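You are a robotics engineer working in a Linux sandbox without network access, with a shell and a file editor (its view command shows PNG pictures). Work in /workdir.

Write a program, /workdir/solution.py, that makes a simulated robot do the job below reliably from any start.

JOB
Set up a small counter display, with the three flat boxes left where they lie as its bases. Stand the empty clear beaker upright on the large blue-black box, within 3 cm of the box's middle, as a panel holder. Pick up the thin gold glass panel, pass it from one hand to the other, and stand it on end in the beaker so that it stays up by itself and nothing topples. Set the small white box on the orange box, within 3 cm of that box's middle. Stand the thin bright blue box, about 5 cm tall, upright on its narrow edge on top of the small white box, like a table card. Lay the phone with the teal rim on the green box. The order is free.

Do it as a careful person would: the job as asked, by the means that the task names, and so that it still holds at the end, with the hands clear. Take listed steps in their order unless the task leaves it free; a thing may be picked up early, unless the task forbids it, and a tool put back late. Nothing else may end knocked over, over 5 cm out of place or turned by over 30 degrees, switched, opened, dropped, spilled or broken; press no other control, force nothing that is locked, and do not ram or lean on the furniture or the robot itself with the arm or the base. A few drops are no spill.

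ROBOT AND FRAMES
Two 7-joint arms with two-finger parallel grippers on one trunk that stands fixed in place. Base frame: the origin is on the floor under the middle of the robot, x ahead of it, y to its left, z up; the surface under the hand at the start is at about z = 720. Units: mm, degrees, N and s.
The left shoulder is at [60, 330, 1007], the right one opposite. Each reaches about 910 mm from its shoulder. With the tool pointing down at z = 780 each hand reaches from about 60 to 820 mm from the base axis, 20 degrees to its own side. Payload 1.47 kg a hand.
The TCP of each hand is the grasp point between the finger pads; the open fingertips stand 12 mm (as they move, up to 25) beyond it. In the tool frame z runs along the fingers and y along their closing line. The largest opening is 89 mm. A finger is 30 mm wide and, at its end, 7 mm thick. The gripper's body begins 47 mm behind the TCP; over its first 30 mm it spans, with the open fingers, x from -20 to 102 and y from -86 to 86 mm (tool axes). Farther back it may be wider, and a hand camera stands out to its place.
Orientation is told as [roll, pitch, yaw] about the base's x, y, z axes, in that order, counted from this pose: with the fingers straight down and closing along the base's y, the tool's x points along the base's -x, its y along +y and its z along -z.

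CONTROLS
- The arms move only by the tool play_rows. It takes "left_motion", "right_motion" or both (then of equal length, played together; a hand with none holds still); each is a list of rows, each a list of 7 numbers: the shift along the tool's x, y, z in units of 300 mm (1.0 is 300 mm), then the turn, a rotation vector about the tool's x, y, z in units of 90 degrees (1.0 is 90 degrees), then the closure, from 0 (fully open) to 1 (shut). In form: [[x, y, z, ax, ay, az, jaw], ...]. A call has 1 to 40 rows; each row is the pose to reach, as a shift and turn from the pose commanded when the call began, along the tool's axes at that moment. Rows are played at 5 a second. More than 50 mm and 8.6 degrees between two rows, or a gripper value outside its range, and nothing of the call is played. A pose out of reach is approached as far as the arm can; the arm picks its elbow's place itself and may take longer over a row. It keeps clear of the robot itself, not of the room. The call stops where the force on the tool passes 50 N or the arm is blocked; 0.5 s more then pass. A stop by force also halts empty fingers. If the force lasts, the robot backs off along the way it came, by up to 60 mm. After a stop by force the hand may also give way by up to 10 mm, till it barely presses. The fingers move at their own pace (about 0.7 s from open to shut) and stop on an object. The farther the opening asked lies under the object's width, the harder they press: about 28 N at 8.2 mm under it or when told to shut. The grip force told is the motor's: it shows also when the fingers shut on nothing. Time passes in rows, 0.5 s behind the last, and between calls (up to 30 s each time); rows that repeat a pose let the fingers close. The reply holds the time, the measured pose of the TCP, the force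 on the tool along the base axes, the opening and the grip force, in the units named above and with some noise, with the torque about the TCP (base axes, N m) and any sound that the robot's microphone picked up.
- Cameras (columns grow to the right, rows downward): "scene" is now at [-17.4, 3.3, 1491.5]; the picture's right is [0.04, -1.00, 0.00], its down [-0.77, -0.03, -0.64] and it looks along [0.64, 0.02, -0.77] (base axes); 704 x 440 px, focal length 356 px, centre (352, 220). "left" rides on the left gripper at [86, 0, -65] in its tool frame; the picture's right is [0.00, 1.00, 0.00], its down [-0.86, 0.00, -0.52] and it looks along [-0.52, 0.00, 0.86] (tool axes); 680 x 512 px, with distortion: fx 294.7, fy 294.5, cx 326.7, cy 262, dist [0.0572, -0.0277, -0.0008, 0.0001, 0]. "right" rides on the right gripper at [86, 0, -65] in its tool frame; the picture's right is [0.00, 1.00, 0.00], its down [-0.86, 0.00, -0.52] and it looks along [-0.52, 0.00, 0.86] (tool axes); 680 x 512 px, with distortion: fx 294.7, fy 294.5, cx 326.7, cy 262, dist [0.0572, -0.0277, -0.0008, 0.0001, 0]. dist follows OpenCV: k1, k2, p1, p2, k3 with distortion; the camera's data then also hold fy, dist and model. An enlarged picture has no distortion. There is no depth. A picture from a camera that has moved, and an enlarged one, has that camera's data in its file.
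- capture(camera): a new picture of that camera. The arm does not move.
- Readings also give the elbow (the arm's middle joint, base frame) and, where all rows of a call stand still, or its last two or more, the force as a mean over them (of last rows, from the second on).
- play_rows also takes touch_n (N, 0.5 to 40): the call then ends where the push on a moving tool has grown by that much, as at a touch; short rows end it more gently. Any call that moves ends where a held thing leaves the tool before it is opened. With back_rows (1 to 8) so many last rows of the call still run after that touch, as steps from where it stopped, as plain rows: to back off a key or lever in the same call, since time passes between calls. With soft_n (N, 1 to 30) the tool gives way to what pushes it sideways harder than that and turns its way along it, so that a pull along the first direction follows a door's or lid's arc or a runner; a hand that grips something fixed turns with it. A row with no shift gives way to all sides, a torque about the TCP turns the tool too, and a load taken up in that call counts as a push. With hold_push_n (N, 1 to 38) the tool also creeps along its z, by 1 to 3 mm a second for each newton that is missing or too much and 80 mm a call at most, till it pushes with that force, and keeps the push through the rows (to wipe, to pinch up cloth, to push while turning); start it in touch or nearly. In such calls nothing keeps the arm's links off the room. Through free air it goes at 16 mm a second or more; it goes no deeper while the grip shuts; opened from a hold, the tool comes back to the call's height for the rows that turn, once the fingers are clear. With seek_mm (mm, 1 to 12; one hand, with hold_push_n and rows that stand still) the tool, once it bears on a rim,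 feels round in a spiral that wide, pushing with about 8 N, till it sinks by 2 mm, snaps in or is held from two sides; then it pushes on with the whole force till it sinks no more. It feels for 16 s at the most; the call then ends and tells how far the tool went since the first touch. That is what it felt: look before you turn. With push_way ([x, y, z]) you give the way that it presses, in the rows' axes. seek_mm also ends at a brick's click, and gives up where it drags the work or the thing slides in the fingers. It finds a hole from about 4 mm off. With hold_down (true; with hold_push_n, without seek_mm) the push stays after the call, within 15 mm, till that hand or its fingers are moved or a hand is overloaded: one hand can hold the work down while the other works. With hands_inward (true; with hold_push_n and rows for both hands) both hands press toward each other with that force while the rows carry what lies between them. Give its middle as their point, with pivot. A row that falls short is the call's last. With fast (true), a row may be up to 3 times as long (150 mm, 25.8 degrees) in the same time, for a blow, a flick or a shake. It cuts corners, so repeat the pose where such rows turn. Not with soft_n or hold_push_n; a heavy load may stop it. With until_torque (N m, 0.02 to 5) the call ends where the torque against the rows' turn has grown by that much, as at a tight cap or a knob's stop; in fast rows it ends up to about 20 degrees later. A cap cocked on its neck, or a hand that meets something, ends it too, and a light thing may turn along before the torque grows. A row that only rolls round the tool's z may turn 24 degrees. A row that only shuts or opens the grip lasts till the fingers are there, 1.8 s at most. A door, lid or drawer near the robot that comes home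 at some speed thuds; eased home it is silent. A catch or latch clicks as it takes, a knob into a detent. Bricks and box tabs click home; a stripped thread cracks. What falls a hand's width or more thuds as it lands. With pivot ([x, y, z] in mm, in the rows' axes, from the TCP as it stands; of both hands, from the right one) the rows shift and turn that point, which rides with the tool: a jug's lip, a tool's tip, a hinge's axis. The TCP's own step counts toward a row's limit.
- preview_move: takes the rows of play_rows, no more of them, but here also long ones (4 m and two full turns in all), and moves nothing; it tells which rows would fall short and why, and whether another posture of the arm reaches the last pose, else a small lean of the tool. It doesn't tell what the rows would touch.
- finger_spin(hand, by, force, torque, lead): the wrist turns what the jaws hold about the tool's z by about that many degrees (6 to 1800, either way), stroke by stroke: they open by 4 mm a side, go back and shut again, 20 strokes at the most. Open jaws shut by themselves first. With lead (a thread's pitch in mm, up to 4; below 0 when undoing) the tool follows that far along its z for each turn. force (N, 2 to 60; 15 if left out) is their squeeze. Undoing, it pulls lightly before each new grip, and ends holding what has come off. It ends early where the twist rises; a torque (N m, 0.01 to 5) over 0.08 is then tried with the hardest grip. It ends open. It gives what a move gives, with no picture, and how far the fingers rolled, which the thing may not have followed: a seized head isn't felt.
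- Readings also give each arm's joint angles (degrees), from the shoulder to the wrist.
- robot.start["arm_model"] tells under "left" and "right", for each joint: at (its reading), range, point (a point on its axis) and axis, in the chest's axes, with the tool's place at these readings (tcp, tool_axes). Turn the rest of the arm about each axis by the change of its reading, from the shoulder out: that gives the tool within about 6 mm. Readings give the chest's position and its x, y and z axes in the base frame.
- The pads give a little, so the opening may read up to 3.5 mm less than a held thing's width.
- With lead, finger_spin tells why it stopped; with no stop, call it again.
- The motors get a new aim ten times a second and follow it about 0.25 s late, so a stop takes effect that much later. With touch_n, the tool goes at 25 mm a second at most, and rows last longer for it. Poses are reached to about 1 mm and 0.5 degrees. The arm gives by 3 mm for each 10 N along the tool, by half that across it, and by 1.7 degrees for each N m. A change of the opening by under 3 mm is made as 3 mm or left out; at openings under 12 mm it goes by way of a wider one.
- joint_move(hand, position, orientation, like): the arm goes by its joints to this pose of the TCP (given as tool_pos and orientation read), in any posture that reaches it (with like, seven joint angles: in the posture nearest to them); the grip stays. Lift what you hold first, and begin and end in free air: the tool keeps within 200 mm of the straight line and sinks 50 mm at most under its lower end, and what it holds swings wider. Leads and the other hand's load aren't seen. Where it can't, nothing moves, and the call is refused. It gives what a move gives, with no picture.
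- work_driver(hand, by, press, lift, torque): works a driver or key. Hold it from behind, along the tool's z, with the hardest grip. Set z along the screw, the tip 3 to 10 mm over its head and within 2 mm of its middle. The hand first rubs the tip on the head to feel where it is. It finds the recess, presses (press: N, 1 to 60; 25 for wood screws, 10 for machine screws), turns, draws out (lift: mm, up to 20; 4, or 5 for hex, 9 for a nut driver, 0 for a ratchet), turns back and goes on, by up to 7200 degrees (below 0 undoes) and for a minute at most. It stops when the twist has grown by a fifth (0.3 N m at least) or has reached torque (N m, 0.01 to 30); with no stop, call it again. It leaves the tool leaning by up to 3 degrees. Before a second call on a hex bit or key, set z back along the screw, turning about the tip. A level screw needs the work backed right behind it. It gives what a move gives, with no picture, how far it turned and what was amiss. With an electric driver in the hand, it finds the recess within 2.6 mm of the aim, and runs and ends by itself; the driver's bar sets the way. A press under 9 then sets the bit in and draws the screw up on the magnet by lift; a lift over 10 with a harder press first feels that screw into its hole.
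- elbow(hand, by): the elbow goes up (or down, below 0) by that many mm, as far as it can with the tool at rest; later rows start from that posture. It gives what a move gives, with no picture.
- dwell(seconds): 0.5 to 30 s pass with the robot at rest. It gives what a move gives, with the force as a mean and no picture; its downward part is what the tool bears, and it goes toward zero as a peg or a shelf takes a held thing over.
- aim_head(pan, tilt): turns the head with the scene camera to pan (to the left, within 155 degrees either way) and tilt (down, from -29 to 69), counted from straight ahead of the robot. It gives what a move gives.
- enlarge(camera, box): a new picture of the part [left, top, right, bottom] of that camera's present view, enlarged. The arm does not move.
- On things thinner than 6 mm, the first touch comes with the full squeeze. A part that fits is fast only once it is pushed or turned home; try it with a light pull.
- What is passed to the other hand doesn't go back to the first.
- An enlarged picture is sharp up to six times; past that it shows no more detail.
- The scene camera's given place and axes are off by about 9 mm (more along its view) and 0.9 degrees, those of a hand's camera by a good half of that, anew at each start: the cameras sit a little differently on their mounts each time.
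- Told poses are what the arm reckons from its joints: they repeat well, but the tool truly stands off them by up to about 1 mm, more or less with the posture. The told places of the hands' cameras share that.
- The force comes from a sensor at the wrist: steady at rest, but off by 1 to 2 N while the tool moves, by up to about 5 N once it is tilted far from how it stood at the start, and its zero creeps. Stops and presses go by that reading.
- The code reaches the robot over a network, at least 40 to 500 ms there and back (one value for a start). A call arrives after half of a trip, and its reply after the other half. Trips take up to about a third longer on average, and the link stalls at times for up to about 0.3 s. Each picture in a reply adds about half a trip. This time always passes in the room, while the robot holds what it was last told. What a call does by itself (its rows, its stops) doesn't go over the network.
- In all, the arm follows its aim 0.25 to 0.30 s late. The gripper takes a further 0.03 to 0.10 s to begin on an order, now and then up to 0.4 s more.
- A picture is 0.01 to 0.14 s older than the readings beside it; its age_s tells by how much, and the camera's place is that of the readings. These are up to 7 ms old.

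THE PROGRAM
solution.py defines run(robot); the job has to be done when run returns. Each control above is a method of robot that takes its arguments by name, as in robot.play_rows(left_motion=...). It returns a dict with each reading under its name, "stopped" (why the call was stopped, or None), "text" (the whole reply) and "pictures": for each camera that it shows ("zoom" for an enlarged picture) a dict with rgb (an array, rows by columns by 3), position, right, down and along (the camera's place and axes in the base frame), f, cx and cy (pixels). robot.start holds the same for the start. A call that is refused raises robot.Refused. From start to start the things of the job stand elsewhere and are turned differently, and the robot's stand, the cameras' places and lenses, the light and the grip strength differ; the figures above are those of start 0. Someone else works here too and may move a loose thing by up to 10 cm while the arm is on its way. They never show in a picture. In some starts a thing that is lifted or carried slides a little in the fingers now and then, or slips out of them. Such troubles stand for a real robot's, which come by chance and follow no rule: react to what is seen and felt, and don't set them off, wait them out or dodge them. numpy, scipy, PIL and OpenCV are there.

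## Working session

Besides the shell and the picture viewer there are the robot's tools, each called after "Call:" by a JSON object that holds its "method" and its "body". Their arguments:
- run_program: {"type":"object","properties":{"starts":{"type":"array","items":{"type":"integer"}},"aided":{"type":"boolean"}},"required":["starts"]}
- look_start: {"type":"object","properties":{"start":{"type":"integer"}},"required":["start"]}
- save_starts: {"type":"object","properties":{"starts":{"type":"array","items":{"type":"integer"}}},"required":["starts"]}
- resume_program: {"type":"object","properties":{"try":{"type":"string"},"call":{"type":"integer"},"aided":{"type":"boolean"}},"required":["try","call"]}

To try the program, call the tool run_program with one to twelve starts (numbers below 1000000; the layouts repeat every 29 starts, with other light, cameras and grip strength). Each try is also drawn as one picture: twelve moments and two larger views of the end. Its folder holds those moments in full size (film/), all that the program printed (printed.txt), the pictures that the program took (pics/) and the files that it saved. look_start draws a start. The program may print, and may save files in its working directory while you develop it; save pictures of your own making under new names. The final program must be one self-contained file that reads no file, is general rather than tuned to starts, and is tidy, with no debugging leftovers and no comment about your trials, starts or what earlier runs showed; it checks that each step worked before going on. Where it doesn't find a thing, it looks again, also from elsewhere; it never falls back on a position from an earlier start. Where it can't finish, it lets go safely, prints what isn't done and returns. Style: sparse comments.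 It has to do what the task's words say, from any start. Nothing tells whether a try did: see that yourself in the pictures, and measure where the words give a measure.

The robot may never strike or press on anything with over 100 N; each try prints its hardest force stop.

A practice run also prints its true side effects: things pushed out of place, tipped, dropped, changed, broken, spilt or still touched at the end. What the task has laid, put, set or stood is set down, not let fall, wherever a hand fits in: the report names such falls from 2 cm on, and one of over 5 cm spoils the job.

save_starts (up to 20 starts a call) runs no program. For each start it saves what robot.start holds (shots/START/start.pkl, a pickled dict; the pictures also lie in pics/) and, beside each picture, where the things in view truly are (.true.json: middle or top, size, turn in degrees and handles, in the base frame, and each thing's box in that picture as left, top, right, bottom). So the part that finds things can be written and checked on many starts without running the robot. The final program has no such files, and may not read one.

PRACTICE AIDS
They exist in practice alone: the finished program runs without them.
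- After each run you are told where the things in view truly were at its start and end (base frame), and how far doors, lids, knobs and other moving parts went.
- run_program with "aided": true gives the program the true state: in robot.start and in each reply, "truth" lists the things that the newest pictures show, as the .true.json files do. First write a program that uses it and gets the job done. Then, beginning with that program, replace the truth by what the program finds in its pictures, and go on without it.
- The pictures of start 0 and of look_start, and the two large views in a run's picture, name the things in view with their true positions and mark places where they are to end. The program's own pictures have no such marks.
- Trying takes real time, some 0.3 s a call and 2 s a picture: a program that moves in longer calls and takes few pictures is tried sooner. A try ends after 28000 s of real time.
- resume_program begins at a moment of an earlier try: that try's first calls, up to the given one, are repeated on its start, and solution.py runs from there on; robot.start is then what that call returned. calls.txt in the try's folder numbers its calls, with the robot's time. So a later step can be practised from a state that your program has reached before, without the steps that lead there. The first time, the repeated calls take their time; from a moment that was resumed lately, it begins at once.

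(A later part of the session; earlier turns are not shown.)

```bash
cd /workdir; ls; wc -l src/*.py; cat build.sh
```

```text
base0.py
brief.sh
build.sh
cal.pkl
dbg.txt
ed.py
extra.py
fake.py
fakeall.sh
gm.py
kin0.py
log.pkl
mkinject.py
mosaic.py
o1.txt
o2.txt
order.py
pics
rh.py
rr.py
runs
shots
show.py
solution.py
src
src_014
src_017
src_018
src_aided
start0
stats0.py
t1.py
t2.py
t3.py
t4.py
t5.py
t6.py
t7.py
t8.py
t_b10.py
t_bg.py
t_dbg.py
t_edge.py
t_g.py
t_gone.py
t_lean.py
t_low.py
t_print.py
t_print2.py
t_r6.py
t_refit.py
t_route.py
t_seek.py
t_top.py
t_top2.py
t_trk.py
tab.py
v
vh.py
  145 src/a_geom.py
  208 src/b_arm.py
  186 src/c_plan.py
  213 src/d_view.py
  164 src/e_eyes.py
  533 src/f_job.py
  104 src/z_dev.py
 1553 total
#!/bin/bash
# ./build.sh [dev [extra.py]]
cd /workdir
cat src/a_geom.py src/b_arm.py src/c_plan.py src/d_view.py src/e_eyes.py src/f_job.py > /tmp/sol.py
if [ "$1" = dev ]; then cat src/z_dev.py $2 >> /tmp/sol.py; fi
python3 -m py_compile /tmp/sol.py && cp /tmp/sol.py solution.py; wc -l solution.py
```

```bash
cd /workdir; cat src/a_geom.py src/b_arm.py
```

```text
"""Sets up the counter display: beaker with panel, white box with blue card, phone."""
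from itertools import product, takewhile

import cv2
import numpy as np
from scipy.spatial.distance import cdist
from scipy.spatial.transform import Rotation

TABLE = 720.0
OPEN, SQUEEZE = 88.7, 9.0
SIZES = {
    "dark box": (100, 190, 35), "orange box": (95, 180, 25), "green box": (85, 120, 22),
    "white box": (42, 46, 26), "blue box": (15, 62, 50), "phone": (71, 148, 8),
    "panel": (71, 149, 2), "beaker": (80, 80, 115), "stand": (74, 74, 0),
}
CORNER_RADIUS = {"phone": 9, "panel": 9, "beaker": 40, "stand": 37}
BEAKER_PROFILE = ((0.965, -55), (1, 57.5))
BEAKER_FACETS = 14
BASES = ("dark box", "orange box", "green box")
ROUND, GLASS = ("beaker", "stand"), ("beaker", "panel")
GOALS = {"beaker": "dark box", "phone": "green box", "white box": "orange box", "blue box": "white box", "panel": "beaker"}


class Trouble(Exception):
    """A step did not go as planned."""


# ---------------------------------------------------------------- geometry

UP = np.array([0.0, 0.0, 1.0])
inverse = np.linalg.inv


def norm(v):
    return np.linalg.norm(v, axis=-1)


def unit(v):
    return v / np.maximum(norm(v), 1e-9)[..., None]


def dot(a, b):
    return np.sum(a * b, axis=-1)


def across(v, axis):
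    return v - axis * dot(v, axis)[..., None]


def shift(x=0.0, y=0.0, z=0.0):
    T = np.eye(4)
    T[:3, 3] = x, y, z
    return T


def turn(x=0.0, y=0.0, z=0.0):
    T = np.eye(4)
    T[:3, :3] = cv2.Rodrigues(np.radians([x, y, z]))[0]
    return T


def about(point, T):
    return shift(*point) @ T @ shift(*np.negative(point))


def frame(position, z, x):
    z = unit(np.asarray(z, float))
    x = unit(across(np.asarray(x, float), z))
    T = np.tile(np.eye(4), (*z.shape[:-1], 1, 1))
    T[..., :3, :] = np.stack([x, np.cross(z, x), z, position], -1)
    return T


def apply(T, points):
    return points @ np.swapaxes(T[..., :3, :3], -1, -2) + T[..., None, :3, 3]


def apart(A, B):
    """Distance and angle between two poses."""
    cosine = (np.sum(A[:3, :3] * B[:3, :3]) - 1) / 2
    return norm(A[:3, 3] - B[:3, 3]), np.degrees(np.arccos(np.clip(cosine, -1, 1)))


def blend(A, B, t):
    rotvec = Rotation.from_matrix(A[:3, :3].T @ B[:3, :3]).as_rotvec(degrees=True)
    return shift(*(t * (B[:3, 3] - A[:3, 3]))) @ A @ turn(*(t * rotvec))


def heading(v):
    return np.degrees(np.arctan2(v[1], v[0]))


def block(x, y, z, step=np.inf):
    """Points on the surface of a box given by its three ranges."""
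    axes = [np.linspace(a, b, max(int(np.ceil(abs(b - a) / step)), 1) + 1) for a, b in (x, y, z)]
    points = np.array(list(product(*axes)))
    return points[((points == points.min(0)) | (points == points.max(0))).any(1)]


DOWN = turn(y=180)


class Thing:
    def __init__(self, name, pose, size=None):
        self.name, self.pose = name, pose
        self.size = np.array(SIZES[name] if size is None else size, float)
        half, radius = self.size / 2, CORNER_RADIUS.get(name, 0)
        arc = np.linspace(0, np.pi / 2, 1 + radius // 3)
        quarter = half[:2] - radius + radius * np.c_[np.cos(arc), np.sin(arc)]
        ring = np.unique(np.vstack([quarter * sign for sign in product((1, -1), repeat=2)]).round(6), axis=0)
        profile = BEAKER_PROFILE if name == "beaker" else ((1, -half[2]), (1, half[2]))
        self.corners = np.vstack([np.c_[ring * scale, np.full(len(ring), z)] for scale, z in profile])
        self.skin = self.corners if name in ROUND else block(*zip(-half, half), step=25)

    @property
    def centre(self):
        return self.pose[:3, 3]

    @property
    def height(self):
        return np.abs(self.pose[2, :3]) @ self.size

    @property
    def top(self):
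        return self.centre[2] + self.height / 2

    @property
    def foot(self):
        return self.centre[2] - self.height / 2

    @property
    def upright(self):
        return abs(self.pose[2, 2]) > 0.97

    def solid(self):
        return apply(self.pose, self.corners)

    def visible_corners(self):
        """Of the white box only the top stands out from what is around it."""
        return self.corners[np.argsort(self.solid()[:, 2])[4:]] if self.name == "white box" else self.corners

    def offset_from(self, other):
        return norm(self.centre[:2] - other.centre[:2])


# ---------------------------------------------------------------- arms

def tip_length(gap):
    """How far the fingertips stand beyond the TCP; the linkage carries them forward as it shuts."""
    return np.sqrt(55.0 ** 2 - (gap / 2 - 9) ** 2) - 30.0


def finger_points(gap):
    tip, y = tip_length(gap), gap / 2
    one = np.vstack([block((-15, 15), (y, y + 7), (tip - 14, tip), 10),
                     block((-15, 15), (y, y + 14), (tip - 50, tip - 18), 16)])
    return np.vstack([one, one * [1, -1, 1]])


def link_points(gap):
    return np.array([[x, y, z] for x in (-15, 15) for y, z in
                     zip(np.linspace(gap / 2 + 20, 53 + 0.38 * gap, 4), np.linspace(-34, -62, 4))])


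def body_points(gap):
    wrist = [[48 * np.cos(a), 48 * np.sin(a), z] for a in np.arange(10) * np.pi / 5 for z in (-130, -170, -210)]
    return np.vstack([link_points(gap), link_points(gap) * [1, -1, 1], wrist,
                      block((-26, 26), (-50, 50), (-100, -47), 20),
                      block((-55, -35), (-15, 15), (-120, -72), 30),
                      block((70, 104), (-15, 15), (-85, -47), 20)])


UNDERSIDE = 66 * unit(np.array([(x, y, -1.0) for x, y in product((-1.2, 0, 1.2), repeat=2)]))


class Arm:
    UPPER, FORE, OFFSET, TOOL = 297.7, 351.2, 76.0, 247.0
    SPAN, ROLL = 634.0, 162.0

    def __init__(self, robot, readings, side):
        self.robot, self.readings, self.side = robot, readings, side
        self.sign = 1 if side == "left" else -1
        self.shoulder = np.add(readings["chest position"], readings["arm_model"][side]["point"][0])
        self.opening = OPEN
        self.load = self.in_hand = None

    def read(self, name):
        return self.readings[f"{self.side}_{name}"]

    @property
    def pose(self):
        T = shift(*self.read("tool_pos"))
        T[:3, :3] = Rotation.from_euler("xyz", self.read("orientation"), degrees=True).as_matrix()
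        return T @ DOWN

    @property
    def gap(self):
        return self.read("finger_gap")

    def holds(self):
        return self.gap > self.opening + 1.5 and self.read("gripper_force") > 5

    def solids(self):
        """The hand as convex parts, for masking it in pictures."""
        finger = finger_points(self.gap)
        finger = finger[finger[:, 1] > 0]
        link = np.vstack([link_points(self.gap), block((-15, 15), (self.gap / 2, 45), (-48, -62))])
        parts = [part * [1, side, 1] for part in (finger, link) for side in (1, -1)]
        return [apply(self.pose, part) for part in (*parts, block((-26, 26), (-50, 50), (-250, -47)))]

    def wrist(self, position, z):
        """Shoulder-to-wrist span, direction of the wrist offset and wrist bend, with the elbow up."""
        back = self.shoulder - position + self.TOOL * z
        inward = unit(across(back, z))
        span = norm(back - self.OFFSET * inward)
        for _ in range(3):
            line = self.OFFSET * inward - back
            length = np.clip(norm(line), 100, self.UPPER + self.FORE - 1)
            line = unit(line)
            slope = np.arccos((length ** 2 + self.FORE ** 2 - self.UPPER ** 2) / (2 * length * self.FORE))
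            slope = (slope + np.radians(12.7))[..., None]
            fore = line * np.cos(slope) - unit(across(UP, line)) * np.sin(slope)
            inward = -unit(across(fore, z))
        bend = np.degrees(np.arctan2(norm(np.cross(fore, z)), dot(fore, z)))
        return span, inward, np.where(dot(inward, back) < 0, -bend, bend)

    def posture(self, T):
        span, inward, bend = self.wrist(T[..., :3, 3], T[..., :3, 2])
        roll = self.sign * np.degrees(np.arctan2(-dot(inward, T[..., :3, 1]), -dot(inward, T[..., :3, 0])))
        return span, roll, bend

    def strain(self, T):
        """Cost of holding these poses; infinite where the arm cannot."""
        span, roll, bend = self.posture(T)
        cost = np.maximum(span - 610, 0) / 12 + np.maximum(abs(roll) - 135, 0) / 15 + np.maximum(40 - bend, 0) / 10
        return np.where((span < self.SPAN) & (span > 230) & (abs(roll) < self.ROLL) & (bend > 20), cost, np.inf)

    def outline(self, poses, gap):
        """Points on the hand, the wrist and the forearm at these poses."""
        position, z = poses[:, :3, 3], poses[:, :3, 2]
        centre = position - self.TOOL * z
        wrist = centre + self.OFFSET * self.wrist(position, z)[1]
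        fore = unit(self.shoulder + [0, 0, 120] - wrist)
        joints = np.stack([centre] + [wrist + d * fore for d in (0, 50, 100, 150, 200)], 1)
        links = (joints[:, :, None] + UNDERSIDE).reshape(len(poses), -1, 3)
        return np.concatenate([apply(poses, body_points(gap)), links], 1)

    def pulled_in(self, positions, z):
        for _ in range(40):
            excess = self.wrist(positions, z)[0] - self.SPAN + 0.5
            if excess.max() < 0.4:
                break
            positions = positions + np.maximum(excess, 0)[..., None] * unit(across(self.shoulder - positions, UP))
        return positions

    def route(self, goal, height, bow):
        """Three legs of poses: up to the height, across in a bow and down to the goal, the wrist rolling the way it can."""
        start = self.pose
        first, last = self.posture(start)[1], self.posture(goal)[1]
        first += 360 * np.round((self.read("joint angles")[6] - first) / 360)
        a, b = start[:3, 3], goal[:3, 3]
        high_a, high_b = (np.array([p[0], p[1], max(p[2], height)]) for p in (a, b))
        legs = []
        for p, q, t0, t1 in ((a, high_a, 0, 0), (high_a, high_b, 0, 1), (high_b, b, 1, 1)):
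            count = norm(q - p) * (1 + abs(bow)) / 20 + (t1 - t0) * (abs(last - first) + apart(start, goal)[1]) / 15
            s = np.linspace(0, 1, int(np.ceil(count)) + 1)[:, None]
            t = t0 + s * (t1 - t0)
            z = unit(start[:3, 2] * (1 - t) + goal[:3, 2] * t - 3 * abs(bow) * np.sin(np.pi * t) * UP)
            positions = self.pulled_in(p + s * (q - p) + bow * np.sin(np.pi * s) * np.cross(UP, q - p), z)
            roll, x = np.radians(-self.sign * (first + t * (last - first))), -self.wrist(positions, z)[1]
            legs.append(frame(positions, z, x * np.cos(roll) + np.cross(z, x) * np.sin(roll)))
        return legs

    def note(self, reply):
        self.readings.update(reply)
        if self.load:
            self.load.pose = self.pose @ self.in_hand

    def call(self, poses, **options):
        base, rows = inverse(self.pose), []
        for T in poses:
            step = base @ T
            rotvec = Rotation.from_matrix(step[:3, :3]).as_rotvec(degrees=True)
            rows.append([*(step[:3, 3] / 300).tolist(), *(rotvec / 90).tolist(), float(1 - self.opening / OPEN)])
        self.note(self.robot.play_rows(**{f"{self.side}_motion": rows}, **options))
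        if self.load and not self.holds():
            raise Trouble(f"the {self.load.name} slipped out of the {self.side} hand")
        return self.readings["stopped"]

    def follow(self, path, pace=1.0, **options):
        """Plays the path with eased ends. Returns why it was stopped, or None."""
        path = [self.pose] + list(path)
        steps = [max(d / 44, a / 7.5, 1e-6) / pace for d, a in (apart(A, B) for A, B in zip(path, path[1:]))]
        marks = np.concatenate([[0], np.cumsum(steps)])
        rows = np.arange(int(np.ceil(marks[-1])) + (0 if options else 2))
        speed = np.minimum(np.minimum(rows, rows[::-1]) + 1, 1 if options else 3)
        poses = []
        for mark in np.cumsum(speed) / speed.sum() * marks[-1]:
            k = min(np.searchsorted(marks, mark) - 1, len(steps) - 1)
            poses.append(blend(path[k], path[k + 1], (mark - marks[k]) / steps[k]))
        count = next((k for k, T in enumerate(poses[:40]) if apart(self.pose, T)[1] > 168), min(len(poses), 40))
        stopped = self.call(poses[:count], **options)
        distance, angle = apart(self.pose, poses[count - 1])
        if stopped or distance > (12 if poses[count:] else 5.5) or angle > 4:
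            return stopped or "it fell short"
        return self.follow(poses[count - 1:], pace, **options) if poses[count:] else None

    def move(self, path, pace=1.0):
        stopped = self.follow(path, pace)
        if stopped:
            raise Trouble(f"the {self.side} arm stopped: {stopped}")

    def feel(self, path, step, force=4.0):
        """Moves along the path in short rows; tells whether something was touched."""
        stopped = self.follow(path, step / 44, touch_n=force)
        if stopped and "as much as was asked" not in stopped:
            raise Trouble(f"the {self.side} arm stopped: {stopped}")
        return bool(stopped)

    def rise(self, by, pace=0.6):
        z = self.pose[:3, 2]
        goal = shift(*self.pulled_in(self.pose[:3, 3] + by * UP, z) - self.pose[:3, 3]) @ self.pose
        self.move([goal], pace)

    def set_opening(self, opening, rows=1):
        """Drives the fingers to an opening, over several rows for a gentle pace."""
        stages = np.linspace(self.gap, min(opening, OPEN), rows + 1)[1:]
        self.opening = stages[-1]
        motion = [[0.0] * 6 + [float(np.clip(1 - gap / OPEN, 0, 1))] for gap in [*stages, stages[-1]]]
        self.note(self.robot.play_rows(**{f"{self.side}_motion": motion}))

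    def raise_elbow(self):
        position, z = self.pose[:3, 3], self.pose[:3, 2]
        line = unit(position - self.TOOL * z + self.OFFSET * self.wrist(position, z)[1] - self.shoulder)
        if unit(across(self.read("elbow") - self.shoulder, line)) @ unit(across(UP, line)) < np.cos(np.radians(30)):
            self.note(self.robot.elbow(hand=self.side, by=200))

    def twist(self):
        """How far the shoulder's joints are wound against each other; in the end it runs the first into its limit."""
        return abs(self.read("joint angles")[0] + self.sign * heading(self.pose[:3, 3] - self.shoulder))

    def unwind(self):
        if self.twist() < 20:
            return
        joints = self.read("joint angles")
        like = [-self.sign * heading(self.pose[:3, 3] - self.shoulder), 0, 0, joints[3], 0, joints[5], self.posture(self.pose)[1]]
        try:
            self.note(self.robot.joint_move(hand=self.side, position=self.read("tool_pos"),
                                            orientation=self.read("orientation"), like=[float(a) for a in like]))
        except self.robot.Refused:
            self.raise_elbow()
```

```bash
cd /workdir; cat src/c_plan.py
```

```text
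# ---------------------------------------------------------------- free space and grasps

CELL, CORNER, GRID = 4.0, np.array([100.0, -800.0]), (250, 400)
MAP_X, MAP_Y = np.indices(GRID) * CELL + CORNER[:, None, None]
HOVER = 70.0
GRIP_DEPTH = {"phone": 10, "white box": 22, "blue box": 36, "beaker": 40, "panel": 21}
LEANS = (0, 10, -10, 20, -20, 30, -30, 38, -38, 46, -46)
TOPPLED_SLIDES = {"blue box": (0, -12, 12), "white box": (0, -6, 6), "beaker": (-45, 45)}


def cells(points):
    index = np.clip(np.round((points[..., :2] - CORNER) / CELL).astype(int), 0, np.subtract(GRID, 1))
    return index[..., 0], index[..., 1]


def disc(radius):
    return cv2.getStructuringElement(cv2.MORPH_ELLIPSE, (2 * int(radius) + 1,) * 2)


def footprint(thing, margin=0):
    mask = np.zeros(GRID, np.uint8)
    outline = np.stack(cells(thing.solid())[::-1], 1).astype(np.int32)
    cv2.fillConvexPoly(mask, cv2.convexHull(outline), 1)
    return cv2.dilate(mask, disc(margin / CELL)) > 0


class Heights:
    """A height map of obstacles that tells how far sets of points keep from them."""
    RADII = (0, 4, 8, 12, 20, 32)

    def __init__(self, heights):
        self.maps = [cv2.dilate(heights.astype(np.float32), disc(r / CELL)) for r in self.RADII]

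    def clearance(self, world):
        index, z = cells(world), world[..., 2]
        best = np.clip(z - self.maps[0][index], -20, 40)
        for radius, heights in zip(self.RADII[1:], self.maps[1:]):
            best = np.minimum(best, np.hypot(radius - 2, np.maximum(z - heights[index], 0)))
        return best.min(-1)


class Space:
    """Known things are hard obstacles; the clutter map errs on the tall side, so it only costs."""

    def __init__(self, things, clutter):
        heights = np.zeros(GRID)
        for thing in things:
            standing_panel = thing.name == "panel" and not thing.upright
            heights = np.maximum(heights, footprint(thing, 20 * standing_panel) * (thing.top + 10 * standing_panel))
        self.known, self.clutter = Heights(heights), Heights(clutter)

    def cost(self, points):
        known, clutter = self.known.clearance(points), self.clutter.clearance(points)
        cost = (np.maximum(24 - known, 0) / 7) ** 2 + (np.maximum(12 - clutter, 0) / 8) ** 2
        return np.where(known > 3, cost, np.inf)

    def hand_cost(self, arm, poses, gap, floor=TABLE):
        body, fingers = arm.outline(poses, gap), apply(poses, finger_points(gap))
        low = body[..., 2].min(-1) - min(floor, TABLE + SIZES["dark box"][2])
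        cost = self.cost(np.concatenate([body, fingers], 1)) + (np.maximum(20 - low, 0) / 5) ** 2
        return np.where((low > 8) & (fingers[..., 2].min(-1) > floor - 2), cost, np.inf)


class Grasp:
    def __init__(self, pose, in_hand, width, cost, on_floor):
        self.pose, self.in_hand, self.width, self.cost, self.on_floor = pose, in_hand, width, cost, on_floor
        self.opening = min(width + 34, OPEN)


def closing_lines(thing):
    """Directions across which a thing fits the jaws, each with its width."""
    if thing.name in ROUND and thing.upright:
        return [(turn(z=a)[:3, 0], thing.size[0]) for a in range(0, 360, 15)]
    level = np.argsort(abs(thing.pose[2, :3]))[:2]
    if thing.name == "blue box" and thing.upright:
        level = [0]
    return [(sign * thing.pose[:3, k], thing.size[k]) for k in level for sign in (1, -1) if thing.size[k] <= 80]


def touches_palm(thing, in_hand):
    x, y, z = apply(in_hand, thing.skin).T
    return np.any((z < -41) & (abs(y) < 55) & ((abs(x) < 30) | (abs(x - 87) < 24)))


def slides(thing):
    """How far from its middle a thing may be gripped, each with its cost."""
    if thing.name in TOPPLED_SLIDES:
        return [(slide, 0) for slide in ((0,) if thing.upright else TOPPLED_SLIDES[thing.name])]
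    if thing.name == "panel":
        return [(-42, 0), (42, 0), (-50, 0.5), (50, 0.5), (-57, 1.5), (57, 1.5)]
    return [(slide, (slide / 14) ** 2) for slide in (0, -12, 12, -24, 24, -36, 36, -46, 46)]


def grasps(thing, floor):
    """Grips from above, slid along the thing and leaning. A twisted one first turns it into line."""
    pad = np.array(list(product(np.arange(-15, 15.1), np.arange(-36, 0.1))))
    axis = np.argmax(abs(thing.pose[2, :3]))
    upward, half = thing.pose[:3, axis] * np.sign(thing.pose[2, axis]), thing.size[axis] / 2
    twists = (0,) if thing.name in ROUND else (0, -4, 4, -8, 8) + (-14, 14) * (thing.name == "phone")
    skews = (0, -3, 3, -6, 6) if thing.name == "panel" else (0,)
    rolling, found = thing.name in ROUND and not thing.upright, []
    depths = [(GRIP_DEPTH[thing.name], 0)] + [(11, 6)] * (thing.name == "blue box")
    for (line, width), (grip_depth, depth_cost), lean in product(closing_lines(thing), depths, LEANS):
        sine, cosine = np.sin(np.radians(lean)), np.cos(np.radians(lean))
        lowest = floor + 15 * abs(sine)
        tip = max(thing.centre[2] + (-8 if rolling else half - grip_depth * cosine), lowest)
        along, depth = pad[:, 0] * cosine + pad[:, 1] * sine, pad[:, 1] * cosine - pad[:, 0] * sine
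        touching = abs(tip - depth - thing.centre[2]) < half + 0.5
        if not touching.any():
            continue
        reach_in = shift(-along[touching].mean(), 0, thing.centre[2] - tip) @ turn(y=lean) @ shift(z=-tip_length(width))
        for (slide, slide_cost), skew in product(slides(thing), skews):
            contact = frame(thing.centre, -upward, np.cross(line, -upward)) @ shift(slide)
            in_hand = inverse(contact @ turn(x=skew) @ reach_in) @ thing.pose
            if not touches_palm(thing, in_hand):
                cost = slide_cost + depth_cost + (lean / 22) ** 2 + (skew / 3) ** 2
                found += [Grasp(contact @ turn(z=twist) @ turn(x=skew) @ reach_in, in_hand, width,
                                cost + (twist / 3.5) ** 2, tip == lowest) for twist in twists]
    return found


def reach_cost(arm, poses, rise=HOVER):
    return np.where(poses[:, 2, 2] < -0.55, arm.strain(poses) + arm.strain(shift(z=rise) @ poses) / 2, np.inf)


def cheapest(costs, count):
    return [k for k in np.argsort(costs)[:count] if np.isfinite(costs[k])]


def by_cost(options):
    return min(options, key=lambda option: option[0])


def settle(costs, extra):
    """The lowest of the costs and its row, once extra(rows) is added; that is worked out only as far as needed."""
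    best, order = (np.inf, 0), cheapest(costs, 300)
    for rows in (order[k:k + 12] for k in range(0, len(order), 12)):
        if costs[rows[0]] < best[0]:
            best = by_cost([best, *zip(costs[rows] + extra(rows), rows)])
    return best


def rank_grasps(arm, candidates, space, floor):
    """The grasps that this arm can make, as (cost, grasp), cheapest first."""
    ranked = []
    for opening in {g.opening for g in candidates}:
        group = [g for g in candidates if g.opening == opening]
        poses = np.array([g.pose for g in group])
        costs = np.array([g.cost for g in group]) + reach_cost(arm, poses)
        rows = cheapest(costs, 900)
        if rows:
            ranked += zip(costs[rows] + space.hand_cost(arm, poses[rows], opening, floor), [group[k] for k in rows])
    return sorted((pair for pair in ranked if np.isfinite(pair[0])), key=lambda pair: pair[0])


class Spots:
    """Poses in which a thing may be set down, with their costs."""

    def __init__(self, thing, poses, costs, space, floor):
        self.space, self.floor = space, floor
        poses = np.array(poses)
        self.poses, self.costs = poses, costs + space.cost(apply(poses, thing.skin))

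    def best(self, arm, in_hand, width):
        """The cost and the thing's pose for the best spot, held like this."""
        tools = self.poses @ inverse(in_hand)
        cost, row = settle(self.costs + reach_cost(arm, tools),
                           lambda rows: self.space.hand_cost(arm, tools[rows], min(width + 20, OPEN), self.floor))
        return cost, self.poses[row]


# Poses in which the right hand may offer the panel, its free end toward the left hand.
OFFERS = np.array([shift(x, y, z) @ turn(z=yaw) @ turn(x=rise) for x, y, z, yaw, rise in
                   product((420, 480, 540), range(-150, 151, 75), (880, 930, 980, 1030), (-20, 0, 20), (0, 15, 30, 45))])
MIRROR = np.diag([1.0, -1, 1, 1])


def held_end(in_hand):
    return np.sign((inverse(in_hand) @ [0, 0, 5, 1])[1])


def hands_apart(A, B):
    hand = np.vstack([finger_points(OPEN), body_points(OPEN)])
    return cdist(apply(A, hand), apply(B, hand)).min()
```

```bash
cd /workdir; cat src/f_job.py | head -420
```

```text
# ---------------------------------------------------------------- the job

LOOKOUTS = (((420, 130, 1010), 0, 0), ((560, 40, 980), 90, 12), ((640, 200, 980), 180, 20), ((520, 330, 1000), 270, 0))
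LOOKOUT_SHIFTS = ((0, 0, 0), (-90, 110, 10))
LEEWAY = {"beaker": 20, "white box": 20, "blue box": 13, "phone": 28, "panel": 30}
MOUTH, SEAT = 37.0, 27.0  # the beaker's inner radius at the rim; the height at which its taper bears the panel
FOOT = 76.1  # a grip on the beaker's foot is narrower than this, one near its rim wider
PITCH = 360 / BEAKER_FACETS
EASY, DETOUR = 12.0, 6.0
MOST_TRIES = 8
BOWS = (0, -0.12, 0.12, -0.25, 0.25, -0.4, 0.4)


class Job:
    def __init__(self, robot):
        self.robot, self.readings = robot, dict(robot.start)
        self.arms = {side: Arm(robot, self.readings, side) for side in ("left", "right")}
        self.eyes = Eyes(robot, self.arms)
        self.things, self.unseen, self.tried = self.eyes.things, [], {name: [] for name in GOALS}
        self.panel_arms, self.passed, self.widest = list(self.arms.values())[::-1], False, 0.0

    def other(self, arm):
        return self.arms["right" if arm.side == "left" else "left"]

    def arms_for(self, thing):
        return self.panel_arms if thing.name == "panel" else self.arms.values()

    def loads(self):
        return [arm.load for arm in self.arms.values() if arm.load]

    def space(self, floor=TABLE, without=None):
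        table = Thing("table", shift(self.eyes.edge + 400, 0, TABLE), (800, 1600, 0))
        return Space([thing for thing in (*self.things.values(), table) if thing.top > floor + 1
                      and thing.name != without and thing not in self.loads()], self.eyes.clutter)

    def done(self, name):
        thing, base = self.things.get(name), self.things.get(GOALS[name])
        if not thing or not base or thing in self.loads() or thing.offset_from(base) > LEEWAY[name]:
            return False
        if name == "panel":
            return abs(thing.pose[2, 1]) > 0.8 and base.foot - 10 < thing.foot < base.top - 20
        return thing.upright and abs(thing.foot - base.top) < 6

    # ------------------------------------------------------------ getting about

    def lowest_route(self, arm, goal, bow, space):
        """The lowest route on which the arm and its load keep clear, with less margin near a cramped end."""
        gap = max(arm.gap, arm.opening)
        points = np.vstack([finger_points(gap)] + ([apply(arm.in_hand, arm.load.skin)] if arm.load else []))

        def margins(poses):
            swept = np.concatenate([arm.outline(poses, gap), apply(poses, points)], 1)
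            return np.min([space.known.clearance(swept), space.clutter.clearance(swept) + 10, swept[..., 2].min(1) - TABLE], 0)

        first, last = np.maximum(margins(np.array([arm.pose, goal])) - 1, 12)
        for height in np.arange(min(arm.pose[2, 3], goal[2, 3]), 1200, 20):
            legs = arm.route(goal, height, bow)
            growth = 4 * np.arange(len(legs[1]))
            if (margins(legs[1]) > np.minimum(first + growth, last + growth[::-1]).clip(0, 26)).all():
                break
        return legs

    def hazard(self, arm, poses, space):
        """Grows with awkward postures, with how high a load is carried and with how little of the way is over bare table."""
        hazards = 2.0 * np.isinf(arm.strain(poses)) + 0.05
        if arm.load:
            load = apply(poses @ arm.in_hand, arm.load.skin)
            bare = (self.eyes.bare > 0) & (space.known.maps[-1] == 0)
            hazards += (load[..., 2].min(1) - TABLE) / 100 * (1.3 - bare[cells(load)].mean(1))
        return hazards.sum()

    def travel(self, arm, goal):
        space = self.space()
        legs = min((self.lowest_route(arm, goal, bow, space) for bow in BOWS), key=lambda legs: self.hazard(arm, legs[1], space))
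        arm.move([*np.vstack(legs)[1:-1], goal])
        arm.raise_elbow()

    def park(self, arm):
        goal = shift(360, arm.sign * 500, 1050) @ turn(z=arm.sign * 270) @ DOWN
        if not arm.load:
            arm.opening = OPEN
        if apart(arm.pose, goal)[0] > 20:
            self.travel(arm, goal)
        arm.unwind()

    def stand_back(self):
        """Takes the hands up and away from the things, with what they still hold."""
        for arm in self.arms.values():
            if arm.load and not arm.holds():
                del self.things[arm.load.name]
                arm.load = None
            if arm.pose[2, 3] < 970:
                if not arm.load:
                    arm.set_opening(arm.gap + 20, 2)
                arm.rise(HOVER)

    # ------------------------------------------------------------ looking

    def sweep(self, offset):
        """Pictures of the table from all sides, by the hands that are free."""
        views = []
        for arm in self.arms.values():
            self.park(self.other(arm))
            for position, yaw, lean in [] if arm.load else LOOKOUTS[::1 if arm.posture(arm.pose)[1] < 0 else -1]:
                x, y, z = np.add(position, offset)
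                self.travel(arm, shift(x, arm.sign * y, z) @ turn(y=-lean) @ turn(z=arm.sign * yaw) @ DOWN)
                views.append(self.eyes.look(arm.side))
            self.park(arm)
        return views + self.eyes.overview()

    def survey(self):
        self.readings.update(self.robot.aim_head(pan=0, tilt=50))
        views = []
        for offset in LOOKOUT_SHIFTS:
            views += self.sweep(offset)
            self.unseen = self.eyes.take_stock(views)
            if not self.unseen:
                break
        self.eyes.carve(views)

    def look_from(self, arm, pose, opening=OPEN):
        for idle in self.arms.values():
            if idle is not arm or arm.twist() > 55:
                self.park(idle)
        arm.opening = opening
        self.travel(arm, pose)
        return self.eyes.look(arm.side)

    def find_top(self, thing):
        """Looks at one end of a toppled box; its top is the end that bears print."""
        space, options = self.space(without=thing.name), []
        for arm, end, distance in product(self.arms.values(), (1, -1), (70, 110)):
            way = end * thing.pose[:3, 2]
            pose = frame(thing.centre + distance * (way + UP), -UP, way)
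            sight = thing.centre + way * thing.size[2] / 2 + np.arange(10, 60, 10)[:, None] * (way + UP)
            cost = arm.strain(pose) + space.hand_cost(arm, pose[None], OPEN)[0] + space.cost(sight) + distance / 40 - 30 * way[2]
            options.append((np.inf if arm.load else cost, arm, end, pose))
        cost, arm, end, pose = by_cost(options)
        if np.isfinite(cost):
            view = self.look_from(arm, pose)
            if self.eyes.track(thing, [view]) and view.shows_print(thing, end) != (end > 0):
                thing.pose = thing.pose @ turn(x=180)

    def unconfirmed(self, names, views):
        """Follows the things in the views, the top ones first; one that is in place vouches for those under it."""
        missing, vouched = [], []
        for name in names:
            if name in vouched or name in self.things and self.eyes.track(self.things[name], views):
                vouched += [GOALS[name]] if name in GOALS and self.done(name) else []
            else:
                missing.append(name)
        return missing

    def review(self):
        for arm in sorted(self.arms.values(), key=lambda arm: arm.load is not None):
            self.park(arm)
        names = [name for name in (*reversed(GOALS), *BASES) if self.things.get(name) not in self.loads()]
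        self.unseen = self.unconfirmed(names, self.eyes.overview() + [self.eyes.look(side) for side in self.arms])
        for offset in LOOKOUT_SHIFTS:
            if self.unseen:
                views = self.sweep(offset)
                self.unseen = [name for name in self.unconfirmed(self.unseen, views) if not self.eyes.seek(name, views)]
        for thing in self.things.values():
            if thing.name.endswith("box") and not thing.upright and thing not in self.loads():
                self.find_top(thing)

    # ------------------------------------------------------------ planning

    def spots_on_base(self, thing):
        base, period = self.things[GOALS[thing.name]], 90 if thing.name.endswith("box") else 180
        along = 0 if base.name in ROUND else heading(base.pose[:3, 0])
        centre = shift(*base.centre[:2], base.top + thing.size[2] / 2) @ turn(z=along)
        yaws = np.arange(0, 360, 15)
        costs = np.minimum(yaws % period, -yaws % period) / 15 * (thing.name not in ROUND)
        poses = [centre @ turn(z=yaw) for yaw in yaws]
        return Spots(thing, poses, costs, self.space(base.top, thing.name), base.top)

    def spots_on_table(self, thing):
        """Bare places between the arms, where a thing can wait for another grip; a toppled one may lie across there."""
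        tilts = (0, -40, 40, -140, 140) if thing.name == "panel" else (0,)
        rests = [(turn(z=yaw) @ turn(x=tilt), DETOUR) for yaw, tilt in product(range(0, 360, 30), tilts)]
        if thing.name in TOPPLED_SLIDES and not thing.upright:
            rests += [(turn(x=tilt) @ turn(z=roll), 10 * DETOUR) for tilt, roll in product((-90, 90), range(0, 360, 90))]
        places = np.array([shift(x, y, TABLE) for x, y in product(range(360, 700, 25), range(-250, 200, 25))])
        poses = np.vstack([places @ shift(z=Thing(thing.name, rest).height / 2) @ rest for rest, _ in rests])
        costs = np.repeat([cost for _, cost in rests], len(places)) + norm(poses[:, :2, 3] - (520, -100)) / 80
        costs += sum(3 + 3 * (norm(poses[:, :2, 3] - place) < 120) for place in self.tried[thing.name])
        bare = self.eyes.bare[cells(apply(poses, thing.skin))].all(1)
        return Spots(thing, poses[bare], costs[bare], self.space(TABLE, thing.name), TABLE)

    def seat(self, arm, in_hand, space):
        """The cost and the pose of the panel in the beaker, held like this and set across the beaker's widest."""
        beaker, end = self.things["beaker"], held_end(in_hand)
        centre = shift(*beaker.centre[:2], beaker.foot + SEAT + SIZES["panel"][1] / 2)
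        poses = np.array([centre @ turn(z=self.widest + k * PITCH) @ turn(x=90 * end) for k in range(BEAKER_FACETS)])
        tools = poses @ inverse(in_hand)
        return by_cost(zip(reach_cost(arm, tools, 120) + space.hand_cost(arm, tools, OPEN), poses))

    def meeting(self, giver, in_hand, space):
        """The cost, the panel's pose and the other hand's hold on its free end for the handover."""
        taker, end = self.other(giver), -held_end(in_hand)
        places = (OFFERS if giver.side == "right" else MIRROR @ OFFERS @ MIRROR @ turn(z=180)) @ turn(z=90 - 90 * end)
        gives = places @ inverse(in_hand)
        give_costs = giver.strain(gives) + (places[:, 2, 3] - 880) / 100 + 4 * (1 + gives[:, 2, 2])
        best = np.inf, None, None
        for lean, flip in product((0, -15, 15), (0, 180)):
            hold = frame((0, end * 63, 0), (0, -end, 0), UP) @ turn(z=flip) @ turn(y=lean) @ shift(z=27 - tip_length(71))
            takes, waits = places @ hold, places @ hold @ shift(z=-60)
            costs = give_costs + taker.strain(takes) + taker.strain(waits) + 4 * (1 + takes[:, 2, 2])
            costs += (lean / 15) ** 2 + self.seat(taker, inverse(hold), space)[0]

            def crowding(rows):
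                return space.cost(apply(places[rows], self.things["panel"].skin)) + sum(
                    space.hand_cost(arm, poses[rows], OPEN) for arm, poses in ((giver, gives), (taker, takes), (taker, waits)))

            if costs.min() < best[0] and hands_apart(inverse(in_hand), hold) > 20:
                cost, row = settle(costs, crowding)
                best = by_cost([best, (cost, places[row], hold)])
        return best

    def places(self, thing):
        """Where a thing may be laid. The panel is laid only across the beaker, where it can be gripped well."""
        return [self.spots_on_base(thing)] + ([] if thing.name == "panel" else [self.spots_on_table(thing)])

    def panel_cost(self, arm, in_hand, space):
        return (self.seat if self.passed else self.meeting)(arm, in_hand, space)[0]

    def plan(self, thing):
        """The cheapest way to take the thing and to go on with it, as (cost, arm, grasp)."""
        def onward(arm, grasp):
            if thing.name == "panel":
                return self.panel_cost(arm, grasp.in_hand, space)
            return min(spots.best(arm, grasp.in_hand, grasp.width)[0] for spots in places)

        floor = TABLE - 40 if thing.name == "panel" else thing.foot if TABLE < thing.foot < TABLE + 60 else TABLE
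        candidates, space, places = grasps(thing, floor), self.space(floor, thing.name), self.places(thing)
        best = np.inf, None, None
        for arm in self.arms_for(thing):
            weighed = set()
            for cost, grasp in rank_grasps(arm, candidates, space, floor):
                if cost < best[0] and grasp.in_hand.tobytes() not in weighed:
                    weighed.add(grasp.in_hand.tobytes())
                    best = by_cost([best, (cost + onward(arm, grasp), arm, grasp)])
        return best

    def drags(self, thing, goals, gap):
        """The ways to drag a thing to the goals under the fingertips, as (cost, arm, tool poses, goal), cheapest first."""
        space, ways = self.space(TABLE, thing.name), []
        spot = shift(*thing.centre[:2], thing.top + tip_length(gap))
        holds = np.array([inverse(thing.pose) @ spot @ turn(z=yaw) @ DOWN for yaw in range(0, 360, 30)])
        for goal in goals:
            path = np.array([blend(thing.pose, goal, t) for t in np.linspace(0, 1, 40)])
            swept, tools = apply(path, thing.skin), path @ holds[:, None]
            clearances = space.known.clearance(swept)
            bare = self.eyes.bare[cells(swept)] | (swept[..., 0] < self.eyes.edge + 12) & (thing.name == "panel")
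            if clearances.min() > min(clearances[0], 6) - 2 and bare.all():
                for arm in self.arms_for(thing):
                    cost, row = settle(arm.strain(tools).max(1) + arm.strain(shift(z=HOVER) @ tools[:, 0]), lambda rows: [
                        space.hand_cost(arm, poses[::3], gap, TABLE - 5).max() for poses in tools[rows]])
                    cost += 3 * space.cost(swept[-1] * [1, 1, 0] + TABLE * UP) + np.dot(apart(thing.pose, goal), (0.03, 0.02))
                    ways += [(cost, arm, tools[row], goal)] if np.isfinite(cost) else []
        return sorted(ways, key=lambda way: way[0])

    def way_out(self, thing):
        """The arm, gap and tool poses that drag a thing into the open, or the flat panel's end over the table's edge."""
        if thing.name == "panel" and thing.height < 10:
            edge = shift(self.eyes.edge + 20, 0, thing.centre[2])
            goals = [shift(y=y) @ edge @ turn(z=yaw) for y, yaw in product(range(-400, 401, 25), (90, -90))]
            for _, arm, tools, goal in self.drags(thing, goals, 44)[:12]:
                if self.plan(Thing("panel", goal))[1]:
                    return arm, 44, tools
        goals = [shift(*far * turn(z=yaw)[:3, 0]) @ thing.pose for yaw, far in product(range(0, 360, 20), (45, 70, 95, 120))]
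        return next(((arm, 14, tools) for _, arm, tools, _ in self.drags(thing, goals, 14)), None)

    def covered(self, thing):
        return any((footprint(thing, 12) & footprint(other)).any() for other in self.things.values() if other.foot > thing.top - 1)

    def due(self):
        """The things that are not yet in place and whose base is ready for them."""
        for name, base in GOALS.items():
            ready = self.done(base) if base in GOALS else base in self.things
            if ready and name in self.things and not self.done(name) and len(self.tried[name]) < MOST_TRIES:
                yield self.things[name]

    def next_step(self):
        """The first thing that is easy to take now; a hard one waits till the others have made room."""
        hard = []
        for thing in self.due():
            cost, arm, grasp = self.plan(thing)
            if cost < EASY and not self.covered(thing):
                return thing, arm, grasp
            hard += [(thing, arm, grasp)] if arm else []
        return min(reversed(hard), key=lambda step: len(self.tried[step[0].name]), default=None)

    # ------------------------------------------------------------ handling

    def approach(self, thing, arm, grasp):
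        """Comes over the thing and looks at it from there. Returns the arm, the grasp and the pose for it."""
        for _ in range(4):
            planned = thing.pose
            if not self.eyes.track(thing, [self.look_from(arm, shift(z=HOVER) @ grasp.pose, grasp.opening)]):
                raise Trouble(f"the {thing.name} is not where it was")
            distance, angle = apart(planned, thing.pose)
            if distance < 8 and angle < 6:
                return arm, grasp, thing.pose @ inverse(planned) @ grasp.pose
            _, arm, grasp = self.plan(thing)
            if not arm:
                break
        raise Trouble(f"no way to take the {thing.name}")

    def make_room(self):
        """Drags a low thing that no grip can reach to where one can. Tells whether there was one."""
        for thing in self.due():
            way = thing.foot < TABLE + 5 and thing.height < 48 and self.way_out(thing)
            if way:
                (arm, gap, tools), planned = way, thing.centre
                self.tried[thing.name].append(planned[:2])
                self.eyes.track(thing, [self.look_from(arm, shift(z=HOVER) @ tools[0], gap)])
                if norm(thing.centre - planned) < 8:
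                    arm.move([shift(z=12) @ tools[0]])
                    if arm.feel([shift(z=-thing.height / 2 - 5) @ tools[0]], 3, 3):
                        arm.call(shift(z=arm.pose[2, 3] - tools[0, 2, 3]) @ tools, hold_push_n=7)
                        thing.pose = tools[-1] @ inverse(tools[0]) @ thing.pose
                    arm.rise(HOVER)
                self.review()
                return True
        return False

    def square_up(self, arm, thing, pose):
        """Turns a thing that is gripped askew to the pose, where it lies, and grips it anew."""
        start, opening = arm.pose, arm.opening
        arm.follow([pose @ inverse(thing.pose) @ start], 0.4)
        arm.set_opening(OPEN, 2)
        thing.pose = pose
        arm.move([start], 0.6)
        arm.set_opening(opening, 4)

    def pick_up(self, thing, arm, grasp):
        self.tried[thing.name].append(thing.centre[:2])
        arm, grasp, goal = self.approach(thing, arm, grasp)
        arm.move([shift(z=GRIP_DEPTH[thing.name] + 12) @ goal])
        if arm.feel([goal], 5):
            raise Trouble(f"a finger met something on its way around the {thing.name}")
        if thing.name not in GLASS and len(self.tried[thing.name]) < 3 and self.eyes.look(arm.side).shows_wood(thing):
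            raise Trouble(f"the {thing.name} is no longer between the fingers")
        if grasp.on_floor:
            advance = (tip_length(grasp.width) - tip_length(arm.gap)) * abs(goal[2, 2])
            touched = arm.feel([shift(z=-advance - 5) @ goal], 1.5, 3)
            arm.move([shift(z=arm.pose[2, 3] + advance - 1.5 - goal[2, 3] if touched else 1) @ goal])
        arm.set_opening(grasp.width - SQUEEZE, 4)
        if arm.holds() and arm.gap > grasp.width + 0.6 and apart(thing.pose, goal @ grasp.in_hand)[1] > 2:
            self.square_up(arm, thing, goal @ grasp.in_hand)
        if not arm.holds() or not -6.5 < arm.gap - grasp.width < (5 if thing.name == "white box" else 2):
            raise Trouble(f"the grip on the {thing.name} failed")
        if thing.name == "beaker" and not thing.upright and (arm.gap > FOOT) != (inverse(grasp.in_hand)[2, 3] > 0):
            thing.pose = thing.pose @ turn(x=180)
            raise Trouble("the beaker lies with its mouth the other way")
        arm.load, arm.in_hand = thing, grasp.in_hand
        if thing.name == "panel":
            self.panel_arms = [arm]
        arm.rise(50, 0.4)

    def gauge(self, arm):
        """Grips the standing beaker at four headings; the openings tell across which it is widest."""
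        start, centre, gaps = arm.pose, arm.load.centre, [arm.gap]
        way = -arm.sign * np.sign(arm.posture(start)[1])
        arm.load = None
        for k in (1, 2, 3):
            arm.set_opening(OPEN)
            arm.call([about(centre, turn(z=way * k * PITCH / 4)) @ start])
            arm.set_opening(gaps[0] - SQUEEZE, 2)
            gaps.append(arm.gap)
        if np.ptp(gaps) > 4:
            raise Trouble("the beaker does not stand between the fingers")
        self.widest = heading(start[:3, 1]) + way * heading((gaps[0] - gaps[2], gaps[1] - gaps[3])) / BEAKER_FACETS

    def lower(self, arm, goal):
        """Brings the load down until it is borne; one that hangs askew is pressed level. Tells whether it has landed."""
        touched = arm.feel([shift(z=5) @ goal], 4) or arm.feel([shift(z=-8) @ goal], 1.2)
        if arm.pose[2, 3] > goal[2, 3] + 6:
            arm.feel([shift(z=-3) @ goal], 2, 9)
        return touched and arm.pose[2, 3] < goal[2, 3] + 30

    def let_go(self, arm, pose):
        thing = arm.load
        if thing.name == "beaker":
            self.gauge(arm)
        arm.load, thing.pose = None, pose
        arm.set_opening(arm.gap + 20, 3)
        arm.rise(HOVER)

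    def set_down(self, arm):
        thing, base = arm.load, self.things[GOALS[arm.load.name]]
        for _ in range(3):
            planned = base.pose
            cost, pose = by_cost(spots.best(arm, arm.in_hand, arm.gap) for spots in self.places(thing))
            if not np.isfinite(cost):
                raise Trouble(f"no place for the {thing.name}")
            self.travel(arm, shift(z=40) @ pose @ inverse(arm.in_hand))
            self.eyes.track(base, [self.eyes.look(arm.side)])
            if apart(planned, base.pose)[0] < 12:
                base.pose = planned
                break
        if not self.lower(arm, pose @ inverse(arm.in_hand)):
            raise Trouble(f"the {thing.name} did not land where it should")
        self.let_go(arm, pose)
        if thing.name != "beaker" and not self.eyes.track(thing, [self.eyes.look(arm.side)]):
            raise Trouble(f"the {thing.name} did not stay where it was set")

    def pass_panel(self, giver):
        taker, panel = self.other(giver), giver.load
        for _ in range(3):
            cost, place, hold = self.meeting(giver, giver.in_hand, self.space())
            if not np.isfinite(cost):
                raise Trouble("no way to pass the panel")
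            self.park(taker)
            self.travel(giver, place @ inverse(giver.in_hand))
            self.travel(taker, place @ hold @ shift(z=-60))
            self.eyes.refit(giver, [self.eyes.close_up(panel.centre, 350)] + [self.eyes.look(side) for side in self.arms])
            if apart(place, panel.pose)[1] < 10:
```

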